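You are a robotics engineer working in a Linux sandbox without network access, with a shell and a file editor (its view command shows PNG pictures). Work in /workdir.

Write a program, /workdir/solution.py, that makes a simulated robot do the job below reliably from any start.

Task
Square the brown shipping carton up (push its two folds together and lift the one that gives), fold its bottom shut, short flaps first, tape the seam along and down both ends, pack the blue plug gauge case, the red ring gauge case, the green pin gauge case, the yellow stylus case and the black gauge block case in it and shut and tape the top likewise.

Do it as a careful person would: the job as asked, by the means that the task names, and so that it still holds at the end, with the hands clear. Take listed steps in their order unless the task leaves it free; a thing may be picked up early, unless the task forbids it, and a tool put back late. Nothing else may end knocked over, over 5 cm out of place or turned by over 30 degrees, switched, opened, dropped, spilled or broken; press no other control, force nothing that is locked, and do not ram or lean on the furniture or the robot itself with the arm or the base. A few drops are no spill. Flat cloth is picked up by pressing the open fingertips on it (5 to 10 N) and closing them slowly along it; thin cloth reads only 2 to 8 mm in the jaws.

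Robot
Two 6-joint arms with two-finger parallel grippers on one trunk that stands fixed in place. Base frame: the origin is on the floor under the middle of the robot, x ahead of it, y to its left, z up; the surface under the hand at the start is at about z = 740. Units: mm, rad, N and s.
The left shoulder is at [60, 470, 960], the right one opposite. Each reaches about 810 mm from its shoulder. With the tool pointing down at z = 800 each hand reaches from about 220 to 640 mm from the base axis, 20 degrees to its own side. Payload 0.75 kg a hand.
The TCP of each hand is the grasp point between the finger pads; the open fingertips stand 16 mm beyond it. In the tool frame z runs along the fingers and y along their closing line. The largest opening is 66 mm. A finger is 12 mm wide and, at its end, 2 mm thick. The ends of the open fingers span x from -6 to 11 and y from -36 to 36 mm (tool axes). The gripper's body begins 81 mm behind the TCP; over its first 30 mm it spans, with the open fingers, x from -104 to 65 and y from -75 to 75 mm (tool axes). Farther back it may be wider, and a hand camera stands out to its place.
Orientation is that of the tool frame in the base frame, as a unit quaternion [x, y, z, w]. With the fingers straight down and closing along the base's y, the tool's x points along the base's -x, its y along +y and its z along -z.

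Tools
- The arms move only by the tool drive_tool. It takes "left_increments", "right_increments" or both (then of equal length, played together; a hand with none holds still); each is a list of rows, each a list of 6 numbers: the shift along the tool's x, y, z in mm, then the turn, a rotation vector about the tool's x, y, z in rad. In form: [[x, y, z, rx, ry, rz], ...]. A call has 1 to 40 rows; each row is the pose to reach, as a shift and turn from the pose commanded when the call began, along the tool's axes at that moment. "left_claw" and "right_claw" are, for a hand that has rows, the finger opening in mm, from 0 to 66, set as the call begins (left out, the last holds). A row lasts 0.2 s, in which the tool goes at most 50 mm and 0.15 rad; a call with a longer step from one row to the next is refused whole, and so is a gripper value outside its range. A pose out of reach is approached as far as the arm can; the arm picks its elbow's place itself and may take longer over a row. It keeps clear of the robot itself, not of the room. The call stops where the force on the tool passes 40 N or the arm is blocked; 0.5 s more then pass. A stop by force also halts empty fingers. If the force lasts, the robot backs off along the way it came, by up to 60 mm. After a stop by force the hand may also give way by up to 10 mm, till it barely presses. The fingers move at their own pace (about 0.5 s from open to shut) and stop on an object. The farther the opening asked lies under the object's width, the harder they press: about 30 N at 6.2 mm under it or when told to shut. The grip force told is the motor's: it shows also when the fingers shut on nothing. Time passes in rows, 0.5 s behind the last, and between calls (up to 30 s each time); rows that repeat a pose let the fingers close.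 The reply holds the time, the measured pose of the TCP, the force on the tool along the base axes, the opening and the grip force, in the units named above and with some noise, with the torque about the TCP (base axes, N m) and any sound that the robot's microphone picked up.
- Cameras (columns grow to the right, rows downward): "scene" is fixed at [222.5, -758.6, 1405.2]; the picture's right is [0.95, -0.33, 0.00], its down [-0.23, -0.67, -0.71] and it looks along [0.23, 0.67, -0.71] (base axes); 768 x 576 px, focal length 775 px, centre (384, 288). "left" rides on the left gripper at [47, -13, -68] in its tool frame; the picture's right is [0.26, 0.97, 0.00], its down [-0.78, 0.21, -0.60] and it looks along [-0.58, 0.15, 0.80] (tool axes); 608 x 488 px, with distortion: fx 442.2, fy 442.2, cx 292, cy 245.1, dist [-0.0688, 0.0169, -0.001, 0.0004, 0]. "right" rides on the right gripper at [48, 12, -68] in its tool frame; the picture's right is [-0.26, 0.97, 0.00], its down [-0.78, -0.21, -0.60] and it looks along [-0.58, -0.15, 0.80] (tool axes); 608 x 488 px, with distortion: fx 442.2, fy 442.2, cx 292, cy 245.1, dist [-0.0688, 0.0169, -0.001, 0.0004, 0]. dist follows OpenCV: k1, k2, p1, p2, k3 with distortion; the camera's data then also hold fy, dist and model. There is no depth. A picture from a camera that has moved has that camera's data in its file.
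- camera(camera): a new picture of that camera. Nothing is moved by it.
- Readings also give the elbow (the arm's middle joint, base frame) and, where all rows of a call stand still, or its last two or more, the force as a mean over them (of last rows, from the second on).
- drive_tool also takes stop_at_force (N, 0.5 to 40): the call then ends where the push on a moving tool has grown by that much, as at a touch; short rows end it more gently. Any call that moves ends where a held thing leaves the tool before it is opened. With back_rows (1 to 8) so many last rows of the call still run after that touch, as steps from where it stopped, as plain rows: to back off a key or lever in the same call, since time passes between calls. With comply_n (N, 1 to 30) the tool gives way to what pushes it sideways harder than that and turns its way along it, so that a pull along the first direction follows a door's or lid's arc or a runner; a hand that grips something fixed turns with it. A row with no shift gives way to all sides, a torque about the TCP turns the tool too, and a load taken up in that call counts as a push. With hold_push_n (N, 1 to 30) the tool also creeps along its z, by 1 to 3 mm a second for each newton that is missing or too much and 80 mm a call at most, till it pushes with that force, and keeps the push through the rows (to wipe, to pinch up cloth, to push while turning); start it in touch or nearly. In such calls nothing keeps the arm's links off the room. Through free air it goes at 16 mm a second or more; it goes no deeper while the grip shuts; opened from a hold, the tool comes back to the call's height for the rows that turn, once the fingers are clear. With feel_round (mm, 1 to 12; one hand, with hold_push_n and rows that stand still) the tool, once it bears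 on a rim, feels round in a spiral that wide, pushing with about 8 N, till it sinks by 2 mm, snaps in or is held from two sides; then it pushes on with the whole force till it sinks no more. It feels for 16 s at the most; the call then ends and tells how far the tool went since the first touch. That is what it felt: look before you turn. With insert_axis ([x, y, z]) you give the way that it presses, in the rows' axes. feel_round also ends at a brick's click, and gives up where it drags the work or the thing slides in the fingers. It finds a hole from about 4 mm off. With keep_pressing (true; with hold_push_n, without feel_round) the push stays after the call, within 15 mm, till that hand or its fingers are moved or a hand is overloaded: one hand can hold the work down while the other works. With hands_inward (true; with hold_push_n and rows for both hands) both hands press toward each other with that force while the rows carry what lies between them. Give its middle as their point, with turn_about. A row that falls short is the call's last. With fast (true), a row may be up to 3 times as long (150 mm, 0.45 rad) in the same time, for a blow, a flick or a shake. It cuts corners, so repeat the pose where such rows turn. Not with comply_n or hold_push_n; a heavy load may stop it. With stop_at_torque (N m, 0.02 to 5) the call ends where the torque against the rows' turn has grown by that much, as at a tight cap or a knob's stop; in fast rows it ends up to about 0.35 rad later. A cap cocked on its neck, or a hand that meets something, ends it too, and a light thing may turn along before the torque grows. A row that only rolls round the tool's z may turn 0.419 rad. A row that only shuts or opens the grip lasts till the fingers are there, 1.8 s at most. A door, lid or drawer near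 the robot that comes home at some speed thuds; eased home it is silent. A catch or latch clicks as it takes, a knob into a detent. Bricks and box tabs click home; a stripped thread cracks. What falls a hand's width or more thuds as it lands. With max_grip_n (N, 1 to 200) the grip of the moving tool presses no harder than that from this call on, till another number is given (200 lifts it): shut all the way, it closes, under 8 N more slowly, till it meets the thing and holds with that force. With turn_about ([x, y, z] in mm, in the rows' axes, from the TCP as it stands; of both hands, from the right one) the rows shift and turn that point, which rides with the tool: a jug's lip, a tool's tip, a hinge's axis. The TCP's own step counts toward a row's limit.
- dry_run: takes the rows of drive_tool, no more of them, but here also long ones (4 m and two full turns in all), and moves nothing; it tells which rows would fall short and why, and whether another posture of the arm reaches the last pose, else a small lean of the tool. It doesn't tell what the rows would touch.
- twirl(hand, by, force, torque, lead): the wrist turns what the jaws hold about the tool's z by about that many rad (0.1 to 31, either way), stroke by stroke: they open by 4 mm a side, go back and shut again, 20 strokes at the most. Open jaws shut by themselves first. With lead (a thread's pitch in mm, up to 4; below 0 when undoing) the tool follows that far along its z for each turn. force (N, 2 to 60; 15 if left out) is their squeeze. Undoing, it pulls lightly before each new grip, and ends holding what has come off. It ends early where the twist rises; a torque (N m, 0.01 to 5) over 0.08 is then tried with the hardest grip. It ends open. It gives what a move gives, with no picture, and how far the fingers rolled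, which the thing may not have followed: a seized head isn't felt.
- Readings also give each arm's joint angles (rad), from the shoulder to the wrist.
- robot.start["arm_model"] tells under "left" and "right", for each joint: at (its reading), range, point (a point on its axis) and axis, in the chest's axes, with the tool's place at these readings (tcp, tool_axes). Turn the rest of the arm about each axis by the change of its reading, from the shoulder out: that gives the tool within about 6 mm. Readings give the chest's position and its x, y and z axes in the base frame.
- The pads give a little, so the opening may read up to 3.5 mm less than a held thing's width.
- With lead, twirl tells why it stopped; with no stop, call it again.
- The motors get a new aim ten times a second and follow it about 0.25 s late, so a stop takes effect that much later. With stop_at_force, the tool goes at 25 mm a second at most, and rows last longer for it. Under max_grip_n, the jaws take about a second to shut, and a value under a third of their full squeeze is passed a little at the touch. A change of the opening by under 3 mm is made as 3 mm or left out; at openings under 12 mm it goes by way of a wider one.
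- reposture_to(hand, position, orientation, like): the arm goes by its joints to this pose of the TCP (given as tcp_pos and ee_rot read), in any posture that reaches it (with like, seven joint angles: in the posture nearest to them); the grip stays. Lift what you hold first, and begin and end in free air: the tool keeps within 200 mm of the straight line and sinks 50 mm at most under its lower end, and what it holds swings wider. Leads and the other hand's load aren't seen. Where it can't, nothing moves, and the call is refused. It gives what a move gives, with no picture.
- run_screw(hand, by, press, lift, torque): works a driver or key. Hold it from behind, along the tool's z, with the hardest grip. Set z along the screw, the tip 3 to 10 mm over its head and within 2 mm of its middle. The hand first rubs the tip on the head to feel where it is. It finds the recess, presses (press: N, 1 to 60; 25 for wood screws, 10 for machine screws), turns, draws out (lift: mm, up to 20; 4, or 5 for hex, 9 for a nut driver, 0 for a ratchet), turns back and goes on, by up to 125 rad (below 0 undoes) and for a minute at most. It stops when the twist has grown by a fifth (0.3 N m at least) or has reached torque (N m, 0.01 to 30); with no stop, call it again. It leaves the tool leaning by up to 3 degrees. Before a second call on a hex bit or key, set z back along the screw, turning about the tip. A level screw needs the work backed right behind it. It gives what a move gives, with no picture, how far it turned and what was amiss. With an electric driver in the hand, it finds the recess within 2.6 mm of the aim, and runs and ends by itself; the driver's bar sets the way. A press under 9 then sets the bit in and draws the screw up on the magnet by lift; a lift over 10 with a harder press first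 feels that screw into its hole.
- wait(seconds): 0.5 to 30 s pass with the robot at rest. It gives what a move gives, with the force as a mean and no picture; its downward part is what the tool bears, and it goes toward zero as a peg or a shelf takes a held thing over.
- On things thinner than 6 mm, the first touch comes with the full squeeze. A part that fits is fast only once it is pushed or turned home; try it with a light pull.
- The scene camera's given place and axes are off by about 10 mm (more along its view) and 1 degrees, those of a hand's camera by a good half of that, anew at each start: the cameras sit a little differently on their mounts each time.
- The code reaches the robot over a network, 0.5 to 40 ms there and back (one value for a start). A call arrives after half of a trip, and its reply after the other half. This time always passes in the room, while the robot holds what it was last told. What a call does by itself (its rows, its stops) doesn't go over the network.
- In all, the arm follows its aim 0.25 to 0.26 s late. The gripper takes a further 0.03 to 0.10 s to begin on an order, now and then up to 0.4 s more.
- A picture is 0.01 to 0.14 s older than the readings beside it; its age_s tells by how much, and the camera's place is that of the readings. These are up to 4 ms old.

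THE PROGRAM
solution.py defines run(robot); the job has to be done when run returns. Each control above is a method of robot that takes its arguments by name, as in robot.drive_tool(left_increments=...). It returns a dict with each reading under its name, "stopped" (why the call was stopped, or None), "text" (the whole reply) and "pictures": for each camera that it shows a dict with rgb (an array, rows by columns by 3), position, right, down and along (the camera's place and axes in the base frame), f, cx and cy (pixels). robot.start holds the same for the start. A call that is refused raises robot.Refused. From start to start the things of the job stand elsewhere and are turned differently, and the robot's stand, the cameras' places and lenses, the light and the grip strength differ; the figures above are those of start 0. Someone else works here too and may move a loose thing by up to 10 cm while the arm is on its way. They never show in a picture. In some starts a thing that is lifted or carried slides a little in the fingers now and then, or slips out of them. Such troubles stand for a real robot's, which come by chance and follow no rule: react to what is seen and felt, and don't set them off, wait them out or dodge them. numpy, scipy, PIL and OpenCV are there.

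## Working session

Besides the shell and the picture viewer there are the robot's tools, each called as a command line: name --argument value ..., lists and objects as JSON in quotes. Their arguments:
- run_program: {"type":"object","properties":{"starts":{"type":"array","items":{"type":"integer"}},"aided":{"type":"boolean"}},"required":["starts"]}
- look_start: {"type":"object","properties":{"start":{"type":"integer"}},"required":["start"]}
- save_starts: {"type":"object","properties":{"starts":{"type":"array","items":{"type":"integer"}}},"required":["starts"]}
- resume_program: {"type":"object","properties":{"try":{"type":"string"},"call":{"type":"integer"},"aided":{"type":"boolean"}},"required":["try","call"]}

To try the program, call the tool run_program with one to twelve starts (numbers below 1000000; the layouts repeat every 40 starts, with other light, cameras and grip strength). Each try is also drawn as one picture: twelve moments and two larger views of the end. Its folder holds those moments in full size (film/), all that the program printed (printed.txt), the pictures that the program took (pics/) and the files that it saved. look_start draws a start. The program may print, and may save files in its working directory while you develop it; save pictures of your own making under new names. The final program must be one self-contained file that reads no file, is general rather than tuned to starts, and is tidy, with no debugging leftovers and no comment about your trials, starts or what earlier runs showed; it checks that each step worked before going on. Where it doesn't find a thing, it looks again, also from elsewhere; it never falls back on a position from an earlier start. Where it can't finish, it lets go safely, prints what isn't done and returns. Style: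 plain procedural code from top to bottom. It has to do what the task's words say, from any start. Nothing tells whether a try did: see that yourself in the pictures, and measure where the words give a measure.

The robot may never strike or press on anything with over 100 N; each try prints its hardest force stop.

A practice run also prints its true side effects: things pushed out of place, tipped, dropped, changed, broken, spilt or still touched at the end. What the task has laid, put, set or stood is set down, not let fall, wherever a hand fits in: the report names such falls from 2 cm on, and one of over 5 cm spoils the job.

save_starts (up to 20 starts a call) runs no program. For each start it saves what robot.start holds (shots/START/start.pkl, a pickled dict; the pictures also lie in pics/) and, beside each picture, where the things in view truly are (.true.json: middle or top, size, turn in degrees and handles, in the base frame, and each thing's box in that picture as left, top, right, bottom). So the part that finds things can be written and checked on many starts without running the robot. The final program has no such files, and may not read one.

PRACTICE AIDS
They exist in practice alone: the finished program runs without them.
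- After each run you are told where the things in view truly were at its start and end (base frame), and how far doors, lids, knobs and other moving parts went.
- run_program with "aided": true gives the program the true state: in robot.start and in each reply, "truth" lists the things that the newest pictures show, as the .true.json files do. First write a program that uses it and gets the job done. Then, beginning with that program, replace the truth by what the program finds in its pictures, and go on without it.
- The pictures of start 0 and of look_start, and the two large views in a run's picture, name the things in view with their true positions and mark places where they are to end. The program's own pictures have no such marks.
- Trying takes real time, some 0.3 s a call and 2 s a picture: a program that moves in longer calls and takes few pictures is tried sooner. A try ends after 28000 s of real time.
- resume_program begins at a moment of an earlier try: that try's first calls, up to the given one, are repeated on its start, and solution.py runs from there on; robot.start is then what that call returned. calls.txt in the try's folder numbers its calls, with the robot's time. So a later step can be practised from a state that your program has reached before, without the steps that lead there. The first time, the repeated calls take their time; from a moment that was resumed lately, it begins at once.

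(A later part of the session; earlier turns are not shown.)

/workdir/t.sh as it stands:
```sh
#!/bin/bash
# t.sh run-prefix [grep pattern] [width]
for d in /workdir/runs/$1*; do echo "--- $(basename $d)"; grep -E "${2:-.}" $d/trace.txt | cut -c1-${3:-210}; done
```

View /workdir/runs/068_start307/film.png

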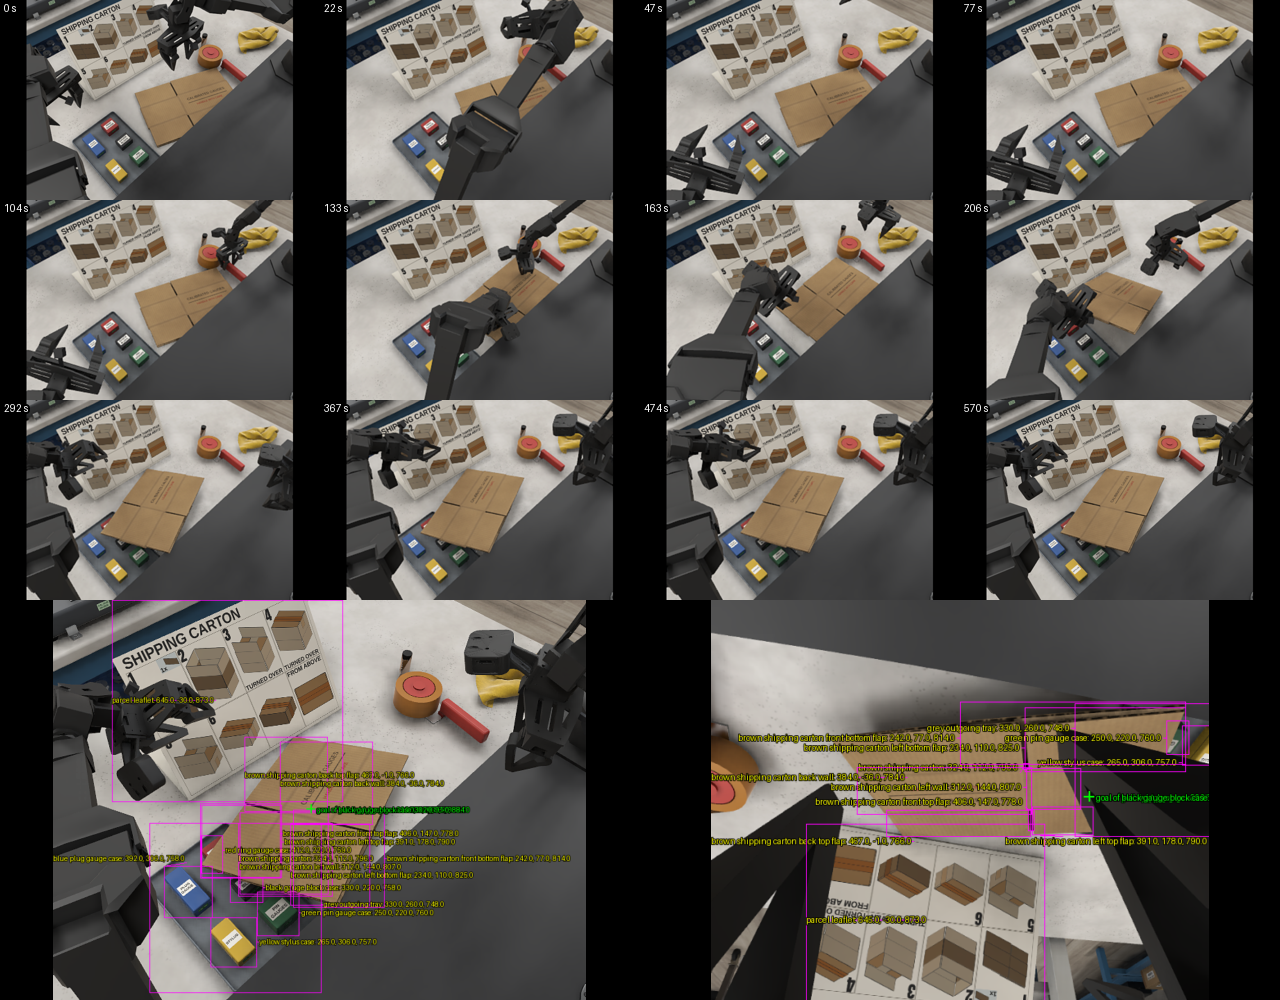

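```bash
cd /workdir; for s in 202 247 333 118 385 400 483; do ./t.sh 068_start$s "^#[0-9]+ square" 175 | sed -n 1,5p; done; ./t.sh 067_start307 "^#[0-9]+ square" 175 | sed -n 1,8p
```

```text
--- 068_start202
#75 square l[368 76 740] e[-2 5 -1] F[-6 9 12] w0 r[343 -356 740] e[-1 -1 0] F[1 0 9] w66   | M[355 -136 747] y-3 t0,0 
#76 square l[364 57 740] e[-5 -4 -1] F[-5 20 6] w0 r[347 -342 742] e[2 3 2] F[-6 -18 7] w66   | M[355 -139 746] y-3 t0,0 
#77 square l[364 56 740] e[-5 -5 -1] F[-3 25 7] w0 r[347 -330 799] e[2 3 3] F[-1 -21 2] w66   | LW=23 M[355 -133 775] y-3 t0,-0 
#78 square l[365 56 740] e[-5 -5 -1] F[-4 6 7] w0 r[348 -297 853] e[1 2 1] F[-4 -10 5] w66   | LW=46 M[356 -117 802] y-4 t0,0 
--- 068_start247
#74 square l[384 -86 741] e[0 1 0] F[-4 8 9] w0 r[461 -507 742] e[0 -1 2] F[-3 -1 10] w65   | M[426 -297 746] y11 t-0,0 
#75 square l[379 -103 741] e[-7 -6 0] F[-7 19 4] w0 r[461 -496 742] e[2 1 2] F[7 -17 8] w66   | M[430 -299 747] y10 t0,-0 
#76 square l[383 -100 741] e[-3 -4 0] F[-7 28 6] w0 r[455 -483 798] e[-2 2 2] F[4 -20 2] w66   | LW=22 M[427 -292 774] y10 t0,-0 
#77 square l[383 -100 741] e[-2 -4 0] F[0 4 10] w0 r[450 -451 853] e[-1 0 1] F[0 -8 0] w66   | LW=45 M[424 -276 801] y10 t0,-0 
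--- 068_start333
#84 square l[366 -103 742] e[-1 3 1] F[-9 17 14] w0 r[342 -531 741] e[-2 1 1] F[-1 0 8] w66   | M[345 -318 747] y-3 t-0,-0 
#85 square l[355 -123 742] e[-11 -7 1] F[-4 17 5] w0 r[344 -522 741] e[0 1 1] F[0 -18 7] w66   | M[346 -321 747] y-3 t0,-0 
#86 square l[358 -122 742] e[-9 -6 1] F[-5 29 6] w0 r[346 -509 797] e[0 2 1] F[-2 -20 2] w66   | LW=22 M[345 -313 775] y-2 t-0,-0 
#87 square l[359 -122 742] e[-7 -6 1] F[0 3 7] w0 r[348 -475 852] e[1 1 0] F[0 -6 0] w66   | LW=46 M[346 -296 802] y-2 t0,-0 
--- 068_start118
#74 square l[397 23 740] e[-2 2 -1] F[-8 10 11] w0 r[396 -407 741] e[-1 0 0] F[0 1 11] w66   | M[397 -188 746] y-0 t-0,0 
#75 square l[390 5 740] e[-9 -5 -1] F[-9 24 9] w0 r[397 -394 741] e[0 2 1] F[-6 -19 4] w66   | M[398 -190 747] y0 t-0,0 
#76 square l[391 5 740] e[-7 -5 -1] F[-7 27 7] w0 r[398 -382 799] e[1 3 3] F[-1 -21 2] w66   | LW=23 M[399 -184 775] y0 t0,-0 
#77 square l[392 5 740] e[-7 -5 -1] F[-7 9 8] w0 r[398 -347 854] e[0 3 3] F[-2 -6 -1] w66   | LW=47 M[399 -167 802] y0 t0,0 
--- 068_start385
#74 square l[363 -75 740] e[-1 1 -1] F[-6 10 8] w0 r[307 -499 742] e[-1 0 2] F[-1 0 16] w65   | M[337 -284 747] y-8 t-0,-0 
#75 square l[349 -95 741] e[-14 -8 0] F[0 11 5] w0 r[308 -493 742] e[-1 -4 1] F[-3 -26 22] w66   | M[337 -292 747] y-8 t-0,0 
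#76 square l[353 -93 740] e[-10 -7 -1] F[-3 29 8] w0 r[312 -479 797] e[1 -1 2] F[-5 -22 3] w66   | LW=22 M[341 -284 774] y-8 t-0,-0 
#77 square l[353 -93 740] e[-10 -7 -1] F[-5 7 8] w0 r[317 -445 853] e[1 -1 2] F[-2 -10 4] w66   | LW=46 M[344 -267 802] y-8 t-0,-0 
--- 068_start400
#74 square l[326 -63 741] e[-1 2 0] F[-4 10 10] w0 r[332 -492 741] e[0 0 1] F[-1 0 9] w66   | M[337 -269 747] y1 t-0,0 
#75 square l[316 -85 745] e[-11 -10 4] F[-7 16 5] w0 r[332 -483 741] e[0 -1 1] F[4 -18 14] w66   | M[337 -276 747] y2 t0,-0 
#76 square l[319 -83 744] e[-9 -8 3] F[-5 23 8] w0 r[331 -469 797] e[-1 1 1] F[-2 -20 2] w66   | LW=22 M[338 -268 774] y2 t-0,-0 
#77 square l[322 -81 741] e[-6 -6 0] F[-4 5 6] w0 r[332 -434 852] e[1 1 0] F[-1 -7 0] w66   | LW=45 M[338 -249 801] y2 t-0,0 
--- 068_start483
#74 square l[378 -15 741] e[-4 4 0] F[-10 16 17] w0 r[344 -444 740] e[-1 0 0] F[1 -1 7] w66   | M[364 -224 747] y-4 t-0,0 
#75 square l[371 -35 741] e[-10 -7 0] F[-5 19 4] w0 r[346 -434 740] e[-1 0 0] F[-8 -19 10] w66   | M[365 -230 747] y-4 t-0,0 
#76 square l[376 -34 742] e[-5 -5 1] F[-2 24 7] w0 r[349 -420 798] e[1 2 2] F[-3 -21 1] w66   | LW=23 M[369 -222 776] y-5 t0,-0 
#77 square l[377 -34 742] e[-5 -6 1] F[-4 8 7] w0 r[352 -386 854] e[1 2 2] F[-2 -7 2] w66   | LW=47 M[370 -205 803] y-5 t0,-0 
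--- 067_start307
#73 square l[291 100 742] e[-1 3 1] F[-5 14 21] w0 r[308 -331 740] e[-2 -1 1] F[-3 -1 17] w65   | M[297 -109 747] y2 t-0,0 
#74 square l[290 82 742] e[-3 -5 1] F[-5 21 7] w0 r[310 -315 741] e[1 5 1] F[-4 -20 6] w66   | M[297 -113 746] y3 t0,0 
#75 square l[290 81 742] e[-2 -5 1] F[-4 21 9] w0 r[311 -313 775] e[2 1 -1] F[3 -18 -8] w66   | LW=7 M[297 -112 763] y3 t-3,-0 
#76 square l[289 78 742] e[-4 -8 1] F[-3 0 5] w0 r[305 -267 851] e[-2 8 0] F[-2 -3 0] w66   | M[298 -118 747] y3 t-0,0 
#77 square l[289 80 742] e[-3 -6 1] F[2 -10 7] w0 r[301 -223 880] e[-5 6 -5] F[-3 -6 0] w66   | M[298 -118 747] y3 t-0,0 
#78 square l[289 82 742] e[-3 -4 1] F[0 -6 8] w0 r[297 -195 887] e[-7 5 -10] F[-3 -6 0] w66   | M[298 -118 747] y3 t-0,0 
#79 square l[288 196 939] e[1 -1 -2] F[-1 -1 -3] w0   | M[298 -118 746] y3 t-0,0 
```

```bash
cd /workdir; ./t.sh 068_start "!!|heard|packed|=== end|GAVE" 200 | cut -c1-190 | sed 's/tape rips off the roll/rip/g; s/a rip of tape/rip/g' | head -120
```

```text
--- 068_start118
   . 154 heard  |  | 
  !!  Trouble('the tape does not stick all along') ['tape_up:419', 'strip:401', 'check:29']
   . 199 heard rip, rip, riprip | rip, rip | snap
   . 220 heard rip, rip, rip, rip, riprip, rip, rip, rip, rip, riprip | rip, rip | snap
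  !!  Trouble('the blue case has been moved') ['pack:600', 'relay:589', 'take_case:560', 'check:29']
   . 317 packed blue 0.87958866
   . 341 packed red 0.79767525
  !!  Trouble('stopped in row 6 (right hand): the held thing left the tool; the commanded pose is now the measured one') ['pack:607', 'put_case:573', 'travel:328', 'move:219', 'play:190']
  !!  Trouble('the green case is not to be seen') ['pack:598', 'locate_case:519']
  !!  Trouble('the green case is not to be seen') ['pack:598', 'locate_case:519']
  !!  Trouble('the green case is not to be seen') ['pack:598', 'locate_case:519']
GAVE UP
--- 068_start202
   . 153 heard rip, rip, riprip | rip, rip | snap
   . 174 heard rip, rip, riprip, rip, rip, rip, riprip | rip, rip | snap
   . 265 packed blue 0.8489777
   . 290 packed red 0.7545327
   . 314 packed green 0.72533125
  !!  Trouble('the yellow case has been moved') ['pack:606', 'take_case:560', 'check:29']
   . 366 packed yellow 0.87301433
   . 391 packed black 0.8328642
   . 445 heard rip, rip, riprip | rip, rip | snap, rip, snap
   . 466 heard rip, rip, rip, riprip, rip, rip, rip, rip, riprip | rip, rip | snap, rip, snap
=== end call 497 t=1339 real 3084
--- 068_start247
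  !!  Trouble('a long flap does not go down') ['fold:328', 'fold_long:315', 'check:29']
   . 182 heard rip, rip, riprip | rip | snap
   . 203 heard rip, rip, rip, rip, riprip, rip, rip, rip, riprip | rip, rip | snap
   . 296 packed blue 0.7750461
  !!  Trouble('the red case has been moved') ['pack:606', 'take_case:560', 'check:29']
  !!  Trouble('no free way for the right arm') ['pack:606', 'take_case:557', 'travel:327']
  !!  Trouble('the red case is not to be seen') ['pack:598', 'locate_case:519']
  !!  Trouble('the red case is not to be seen') ['pack:598', 'locate_case:519']
GAVE UP
--- 068_start307
  !!  Trouble('stopped in row 3 (left hand): the force on the tool passed its limit at 40 N (the readings are from after the stop); the commanded pose is now the measured one') ['square:250'
  !!  Trouble('the carton is not to be seen') ['square:261', 'locate:75']
GAVE UP
--- 068_start333
   . 175 heard rip, rip, riprip | rip, rip | snap
   . 196 heard rip, rip, rip, rip, riprip, rip, rip, rip, rip, riprip | rip, rip | snap
   . 295 packed blue 0.94523466
   . 321 packed red 0.72710437
   . 336 packed green 0.81449723
   . 360 packed yellow 0.90222657
   . 372 packed black 0.85294116
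   . 437 heard  |  | 
  !!  Trouble('the tape does not stick all along') ['tape_up:419', 'strip:401', 'check:29']
   . 482 heard rip, rip, riprip | rip | snap
   . 503 heard rip, rip, rip, rip, riprip, rip, rip, rip, riprip | rip | snap, rip, snap, rip, snap, rip, snap, rip
=== end call 538 t=1429 real 3589
--- 068_start385
   . 152 heard rip, rip, riprip | rip, rip | snap
   . 173 heard rip, rip, rip, rip, riprip, rip, rip, rip, riprip | rip, rip | snap
   . 260 packed blue 0.7863233
   . 287 packed red 0.8203125
   . 302 packed green 0.8132713
  !!  Trouble('the yellow case has been moved') ['pack:606', 'take_case:560', 'check:29']
  !!  Trouble('there is no place to hand the yellow case over') ['pack:600', 'relay:586', 'check:29']
  !!  Trouble('there is no place to hand the yellow case over') ['pack:600', 'relay:586', 'check:29']
  !!  Trouble('there is no place to hand the yellow case over') ['pack:600', 'relay:586', 'check:29']
GAVE UP
--- 068_start400
   . 153 heard rip, rip, riprip | rip, rip | snap
   . 174 heard rip, rip, rip, riprip, rip, rip, rip, rip, riprip | rip, rip | snap
  !!  Trouble('there is no room for packing') ['make_room:496', 'check:29']
  !!  Trouble('there is no room for packing') ['make_room:496', 'check:29']
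  !!  Trouble('there is no room for packing') ['make_room:496', 'check:29']
  !!  Trouble('there is no room for packing') ['make_room:496', 'check:29']
GAVE UP
--- 068_start483
  !!  Trouble('the short flaps do not stay down') ['fold:327', 'fold_short:305', 'check:29']
   . 180 heard rip, rip, riprip | rip, rip | snap
   . 201 heard rip, rip, rip, rip, rip, riprip, rip, rip, rip, riprip | rip, rip | snap
   . 292 packed blue 0.7905165
   . 318 packed red 0.8083954
  !!  Trouble('the green case has been moved') ['pack:606', 'take_case:560', 'check:29']
   . 360 packed green 0.74638313
  !!  Trouble('no free way for the right arm') ['pack:606', 'take_case:557', 'travel:327']
   . 386 packed yellow 0.76282555
   . 410 packed black 0.69804794
   . 465 heard rip, rip, riprip | rip | snap, rip, snap
  !!  Trouble('left hand out of reach, approached as far as the arm can') ['tape_up:421', 'strip:392', 'approach:23', 'move:219', 'play:190']
   . 523 heard rip, rip, riprip | rip, rip | snap, rip, snap, rip, snap, rip, snap
  !!  Trouble('left hand out of reach, approached as far as the arm can') ['tape_up:421', 'strip:392', 'approach:23', 'move:219', 'play:190']
   . 581 heard rip, rip, riprip | rip, rip | snap, rip, snap, rip, snap, rip, snap
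  !!  Trouble('left hand out of reach, approached as far as the arm can') ['tape_up:421', 'strip:392', 'approach:23', 'move:219', 'play:190']
   . 639 heard rip, rip, riprip | rip | snap
  !!  Trouble('left hand out of reach, approached as far as the arm can') ['tape_up:421', 'strip:392', 'approach:23', 'move:219', 'play:190']
GAVE UP
```

```bash
cd /workdir; ./t.sh 068_start118 . 200 | awk '/step 11 pack/,0' | grep -v "locate bottom" | cut -c1-170 | sed 's/| LW.*//; s/| RW.*//' | head -60
```

```text
=== step 11 pack call 341 t=866 real 2215
   . 341 relay green (90, 0) [320 20 120] 0 9.95
   . 343 again green [0 -2 1] 0.86 [350 120 760] y-90
#344 take_case<relay l[348 120 755] e[-2 0 -1] F[2 -2 2] w66   | BTF=-12 FTF=-16 LBF=90 LW=89 M[382 -189 793] y2 t0,-90 
#345 take_case<relay l[348 121 754] e[-2 1 -1] F[1 0 7] w51   | BTF=-12 FTF=-16 LBF=90 LW=89 M[382 -189 793] y2 t0,-90 
#346 take_case<relay l[349 120 823] e[-1 0 -2] F[-2 1 -5] w51   | BBF=90 BTF=-12 FTF=-16 LW=89 M[382 -190 792] y2 t-0,-90 
#348 put_case<relay l[317 20 762] e[-1 1 -1] F[1 -2 1] w51   | BBF=90 BTF=-12 FTF=-16 LBF=90 LW=89 M[382 -189 793] y2 t0,-90 
#349 put_case<relay l[317 19 750] e[-1 0 1] F[0 0 8] w51   | BBF=90 BTF=-12 FTF=-16 LBF=90 LW=89 M[382 -189 793] y2 t0,-90 
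#350 put_case<relay l[317 20 747] e[-1 1 -2] F[1 -2 2] w66   | BBF=90 BTF=-12 FTF=-16 LBF=90 LW=89 M[382 -189 793] y2 t0,-90 
#351 put_case<relay l[318 19 809] e[0 0 -3] F[0 1 -3] w66   | BBF=90 BTF=-12 FTF=-16 LBF=90 LW=89 M[382 -189 793] y2 t0,-90 
   . 354 again green [-4 2 0] 0.79 [318 20 756] y30
#355 take_case<pack r[317 19 752] e[0 -1 0] F[2 2 2] w66   | BBF=90 BTF=-12 FBF=90 FTF=-16 LBF=90 LW=89 M[382 -189 793] y2 t0,-90 
#356 take_case<pack r[317 19 750] e[-1 -2 -2] F[-2 -6 3] w47   | BBF=90 BTF=-12 FBF=90 FTF=-16 LBF=90 LW=89 M[382 -189 793] y2 t0,-90 
#357 take_case<pack r[318 21 820] e[0 1 -2] F[-1 0 -5] w47   | BBF=90 BTF=-12 FBF=90 FTF=-16 LBF=90 LW=89 M[382 -189 793] y2 t0,-90 
#358 put_case<pack r[348 10 964] e[-1 228 1] F[-2 -2 -2] w0 stopped in row 6 (right hand): the held thing left the tool; the comma thud | BBF=90 BTF=-12 FBF=90 FTF=-16 LB
  !!  Trouble('stopped in row 6 (right hand): the held thing left the tool; the commanded pose is now the measured one') ['pack:607', 'put_case:573', 'travel:328', 'move:
#361 draw_back<recover r[348 9 965] e[0 -1 0] F[-4 -7 -3] w12   | BBF=90 BTF=-12 FBF=90 FTF=-16 LBF=90 LW=89 M[382 -189 793] y2 t0,-90 
#362 draw_back<recover r[339 5 1052] e[0 0 -2] F[-6 -10 -5] w12   | BBF=90 BTF=-12 FTF=-16 LBF=90 LW=89 M[382 -189 793] y2 t0,-90 
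#364 draw_back<recover l[251 339 1057] e[0 0 0] F[0 1 0] w66   | BBF=90 BTF=-12 FTF=-16 LBF=90 LW=89 M[382 -189 793] y2 t0,-90 
#365 draw_back<recover l[222 376 1223] e[-1 -1 -1] F[-1 -2 -5] w66   | BBF=90 BTF=-12 FTF=-16 LBF=90 LW=89 M[382 -189 793] y2 t0,-90 
  !!  Trouble('the green case is not to be seen') ['pack:598', 'locate_case:519']
#383 draw_back<recover r[384 -188 1019] e[0 0 0] F[2 1 0] w66   | BTF=-12 FBF=90 FTF=-16 LW=89 RBF=90 M[382 -190 792] y2 t-0,-90 
#384 draw_back<recover r[400 -202 1112] e[0 -1 -1] F[-9 -2 -4] w66   | BTF=-12 FBF=90 FTF=-16 LW=89 RBF=90 M[382 -190 792] y2 t-0,-90 
#386 draw_back<recover l[115 -31 1024] e[0 0 0] F[0 -3 2] w66   | BTF=-12 FBF=90 FTF=-16 LW=89 RBF=90 M[382 -190 792] y2 t-0,-90 
#387 draw_back<recover l[115 -30 1172] e[0 0 -2] F[1 11 -8] w66   | BTF=-12 FBF=90 FTF=-16 LW=89 RBF=90 M[382 -190 792] y2 t-0,-90 
  !!  Trouble('the green case is not to be seen') ['pack:598', 'locate_case:519']
#405 draw_back<recover r[383 -187 1020] e[0 0 0] F[2 1 1] w66   | BBF=90 BTF=-12 FBF=90 FTF=-16 LW=89 M[382 -189 792] y2 t-0,-90 
#406 draw_back<recover r[399 -200 1113] e[-1 0 -1] F[-10 -2 -2] w66   | BTF=-12 FBF=90 FTF=-16 LW=89 RBF=90 M[382 -190 792] y2 t-0,-90 
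#408 draw_back<recover l[114 -29 1027] e[0 0 0] F[1 -4 2] w66   | BTF=-12 FBF=90 FTF=-16 LW=89 RBF=90 M[382 -190 792] y2 t-0,-90 
#409 draw_back<recover l[114 -29 1174] e[0 0 -2] F[1 10 -7] w66   | BTF=-12 FBF=90 FTF=-16 LW=89 RBF=90 M[382 -190 792] y2 t-0,-90 
  !!  Trouble('the green case is not to be seen') ['pack:598', 'locate_case:519']
#427 draw_back<recover r[381 -188 1020] e[0 0 0] F[2 1 0] w66   | BBF=90 BTF=-12 FBF=90 FTF=-16 LW=89 M[382 -189 792] y2 t-0,-90 
#428 draw_back<recover r[396 -201 1113] e[-1 0 -1] F[-10 -4 -4] w66   | BTF=-12 FBF=90 FTF=-16 LW=89 RBF=90 M[382 -190 792] y2 t-0,-90 
#430 draw_back<recover l[112 -30 1025] e[0 0 0] F[0 -4 2] w66   | BTF=-12 FBF=90 FTF=-16 LW=89 RBF=90 M[382 -190 792] y2 t-0,-90 
#431 draw_back<recover l[112 -30 1172] e[0 0 -2] F[1 9 -8] w66   | BTF=-12 FBF=90 FTF=-16 LW=89 RBF=90 M[382 -190 792] y2 t-0,-90 
GAVE UP
```

```bash
cd /workdir; ./t.sh 068_start247 . 200 | awk '/step 10 pack/,0' | grep -v "locate bottom" | cut -c1-150 | sed 's/| .*//' | head -50;  ./t.sh 068_start385 . 200 | awk '/step 12 pack/,0' | grep -v "locate bottom" | cut -c1-150 | sed 's/| .*//' | head -30; ./t.sh 068_start "again (blue|red|green|yellow|black)"
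```

```text
=== step 10 pack call 296 t=747 real 1844
   . 296 relay red (-20, 40) [360 -71 270] 40 7.5
   . 299 again red [-1 0 -1] 0.95 [610 29 759] y-85
#300 take_case<relay l[608 34 758] e[-1 0 1] F[-6 6 2] w66   
#301 take_case<relay l[609 32 758] e[0 -3 0] F[2 -1 1] w51   
#302 take_case<relay l[607 34 827] e[-2 0 -1] F[0 1 -5] w51   
#305 put_case<relay l[357 -73 761] e[-3 3 -5] F[-4 5 1] w51   
#306 put_case<relay l[358 -77 753] e[-2 -1 2] F[-4 5 4] w51   
#307 put_case<relay l[360 -77 752] e[0 -2 1] F[-1 2 2] w66   
#308 put_case<relay l[355 -73 808] e[-5 3 -6] F[-1 0 -2] w66   
   . 311 again red [45 1 10] 0.27 [446 -88 755] y-170
  !!  Trouble('the red case has been moved') ['pack:606', 'take_case:560', 'check:29']
#313 draw_back<recover r[359 -74 803] e[0 1 1] F[-1 -3 -1] w66   
#314 draw_back<recover r[359 -76 952] e[-1 0 -1] F[-7 -10 -3] w66   
#316 draw_back<recover l[252 343 1054] e[0 0 0] F[0 -2 0] w66   
#317 draw_back<recover l[226 382 1222] e[1 1 1] F[-1 -2 -4] w66   
  !!  Trouble('no free way for the right arm') ['pack:606', 'take_case:557', 'travel:327']
#329 draw_back<recover r[248 -151 911] e[0 0 0] F[0 0 0] w66   
#330 draw_back<recover r[247 -183 1096] e[1 0 -3] F[0 1 -3] w66   
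#332 draw_back<recover l[389 15 933] e[0 0 0] F[0 0 -1] w66   
#333 draw_back<recover l[391 57 1112] e[0 2 0] F[-1 0 -4] w66   
  !!  Trouble('the red case is not to be seen') ['pack:598', 'locate_case:519']
#353 draw_back<recover r[441 -294 1026] e[0 0 0] F[-1 0 -1] w66   
#354 draw_back<recover r[423 -301 1219] e[1 1 -2] F[-4 -3 -6] w66   
#356 draw_back<recover l[247 -44 1028] e[1 0 0] F[0 0 -1] w66   
#357 draw_back<recover l[239 -26 1151] e[0 -2 -2] F[-3 9 -7] w66   
  !!  Trouble('the red case is not to be seen') ['pack:598', 'locate_case:519']
#377 draw_back<recover r[440 -296 1025] e[0 0 0] F[-1 -1 -1] w66   
#378 draw_back<recover r[422 -305 1219] e[1 1 -1] F[-5 -4 -6] w66   
#380 draw_back<recover l[246 -46 1027] e[1 0 0] F[1 -1 -1] w66   
#381 draw_back<recover l[237 -26 1149] e[0 0 -3] F[-4 10 -8] w66   
GAVE UP
=== step 12 pack call 302 t=757 real 1803
   . 302 relay yellow (180, 0) [300 -34 60] 0 10.0
   . 304 again yellow [1 -1 0] 0.92 [315 156 757] y-90
#305 take_case<relay l[310 156 755] e[-1 0 0] F[1 -1 3] w66   
#306 take_case<relay l[310 157 754] e[-2 1 -1] F[-1 1 6] w35   
#307 take_case<relay l[311 156 825] e[-1 0 -1] F[0 1 -3] w35   
#309 put_case<relay l[298 -36 765] e[-1 0 1] F[2 -1 2] w35   
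#310 put_case<relay l[299 -36 750] e[0 0 1] F[2 -2 6] w35   
#311 put_case<relay l[298 -35 747] e[-1 2 -3] F[2 -3 2] w66   
#312 put_case<relay l[298 -35 811] e[-1 1 -1] F[0 1 -3] w66   
   . 315 again yellow [-30 -4 0] 1.0 [264 -40 753] y-31
  !!  Trouble('the yellow case has been moved') ['pack:606', 'take_case:560', 'check:29']
#317 draw_back<recover r[300 -38 800] e[0 0 0] F[-1 -1 -1] w66   
#318 draw_back<recover r[300 -38 999] e[0 -1 -1] F[-1 -4 -3] w66   
#320 draw_back<recover l[253 341 1057] e[0 0 0] F[-2 -2 -1] w66   
#321 draw_back<recover l[225 378 1224] e[0 0 0] F[-2 -2 -5] w66   
  !!  Trouble('there is no place to hand the yellow case over') ['pack:600', 'relay:586', 'check:29']
#333 draw_back<recover r[195 -118 913] e[0 0 0] F[-1 -2 -1] w66   
#334 draw_back<recover r[189 -118 1111] e[-1 1 -1] F[-2 -6 -4] w66   
#336 draw_back<recover l[292 53 941] e[0 0 0] F[0 1 0] w66   
#337 draw_back<recover l[310 87 1121] e[0 0 -2] F[-1 1 -3] w66   
  !!  Trouble('there is no place to hand the yellow case over') ['pack:600', 'relay:586', 'check:29']
#349 draw_back<recover r[208 -141 935] e[0 0 0] F[-1 0 0] w66   
#350 draw_back<recover r[233 -157 1125] e[1 -1 -1] F[-4 -4 -4] w66   
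#352 draw_back<recover l[248 41 938] e[0 0 0] F[1 -1 0] w66   
#353 draw_back<recover l[269 77 1114] e[2 0 -2] F[1 0 -3] w66   
  !!  Trouble('there is no place to hand the yellow case over') ['pack:600', 'relay:586', 'check:29']
#365 draw_back<recover r[208 -143 935] e[0 0 0] F[-2 0 0] w66   
#366 draw_back<recover r[232 -157 1126] e[0 1 -1] F[-4 -4 -3] w66   
#368 draw_back<recover l[248 41 939] e[0 0 0] F[1 -1 0] w66   
--- 068_start118
   . 278 again blue [-27 -40 6] 0.84 [465 172 758] y-92
   . 294 again blue [1 -1 -1] 1.0 [465 172 758] y-92
   . 305 again blue [-4 -1 1] 1.0 [317 20 754] y120
   . 319 again red [-1 -1 -1] 1.0 [512 120 759] y-90
   . 331 again red [-1 1 3] 0.83 [317 20 755] y30
   . 343 again green [0 -2 1] 0.86 [350 120 760] y-90
   . 354 again green [-4 2 0] 0.79 [318 20 756] y30
--- 068_start202
   . 242 again blue [2 0 0] 1.0 [351 207 758] y91
   . 253 again blue [-2 -2 1] 0.92 [356 86 754] y120
   . 267 again red [-1 -1 0] 0.81 [329 293 759] y91
   . 279 again red [1 1 0] 1.0 [359 88 755] y120
   . 292 again green [0 -2 -1] 0.97 [491 295 760] y91
   . 303 again green [-1 -2 0] 0.9 [358 87 756] y-60
   . 316 again yellow [0 0 0] 0.96 [478 209 757] y91
   . 327 again yellow [43 -32 -1] 0.89 [400 57 753] y120
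   . 343 again yellow [2 0 0] 1.0 [419 43 753] y119
   . 355 again yellow [-3 -2 0] 0.97 [355 84 753] y120
   . 368 again black [0 -1 -1] 1.0 [411 294 758] y91
   . 380 again black [-1 1 -1] 1.0 [356 86 754] y-150
--- 068_start247
   . 271 again blue [-1 -1 0] 0.93 [583 113 758] y-85
   . 284 again blue [-4 -3 0] 1.0 [364 -77 754] y180
   . 299 again red [-1 0 -1] 0.95 [610 29 759] y-85
   . 311 again red [45 1 10] 0.27 [446 -88 755] y-170
--- 068_start307
--- 068_start333
   . 272 again blue [0 0 0] 1.0 [549 111 758] y-92
   . 284 again blue [-2 1 -2] 0.83 [309 -47 754] y179
   . 297 again red [0 2 -1] 0.93 [566 24 759] y-92
   . 308 again red [-1 -3 -9] 0.93 [309 -70 755] y-99
   . 323 again green [0 -1 0] 1.0 [404 30 760] y-92
   . 338 again yellow [0 0 0] 0.96 [422 115 757] y-92
   . 349 again yellow [2 0 0] 0.98 [411 33 757] y-60
   . 362 again black [-1 1 0] 1.0 [484 27 758] y-92
--- 068_start385
   . 235 again blue [-1 0 0] 1.0 [442 156 758] y-90
   . 248 again blue [-1 -1 -1] 1.0 [299 -35 754] y59
   . 262 again red [2 0 2] 0.96 [462 70 759] y-90
   . 276 again red [-1 1 0] 0.9 [299 -36 755] y-31
   . 289 again green [0 0 0] 0.97 [300 70 760] y-90
   . 304 again yellow [1 -1 0] 0.92 [315 156 757] y-90
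   . 315 again yellow [-30 -4 0] 1.0 [264 -40 753] y-31
--- 068_start400
--- 068_start483
   . 269 again blue [1 -2 1] 1.0 [357 239 758] y-5
   . 280 again blue [-2 -1 -1] 1.0 [316 -10 754] y-91
   . 294 again red [1 -2 0] 0.95 [445 251 759] y-5
   . 305 again red [-3 -1 2] 0.94 [316 -11 755] y-90
   . 320 again green [0 0 -2] 0.97 [431 90 760] y-5
   . 332 again green [34 32 -33] 0.19 [373 -12 756] y-29
   . 350 again green [-3 -1 8] 0.59 [409 -13 756] y-28
   . 376 again yellow [0 -1 0] 0.97 [347 112 757] y-5
   . 388 again black [0 0 0] 1.0 [438 170 758] y-5
   . 399 again black [-1 1 -1] 1.0 [318 -13 754] y0
```

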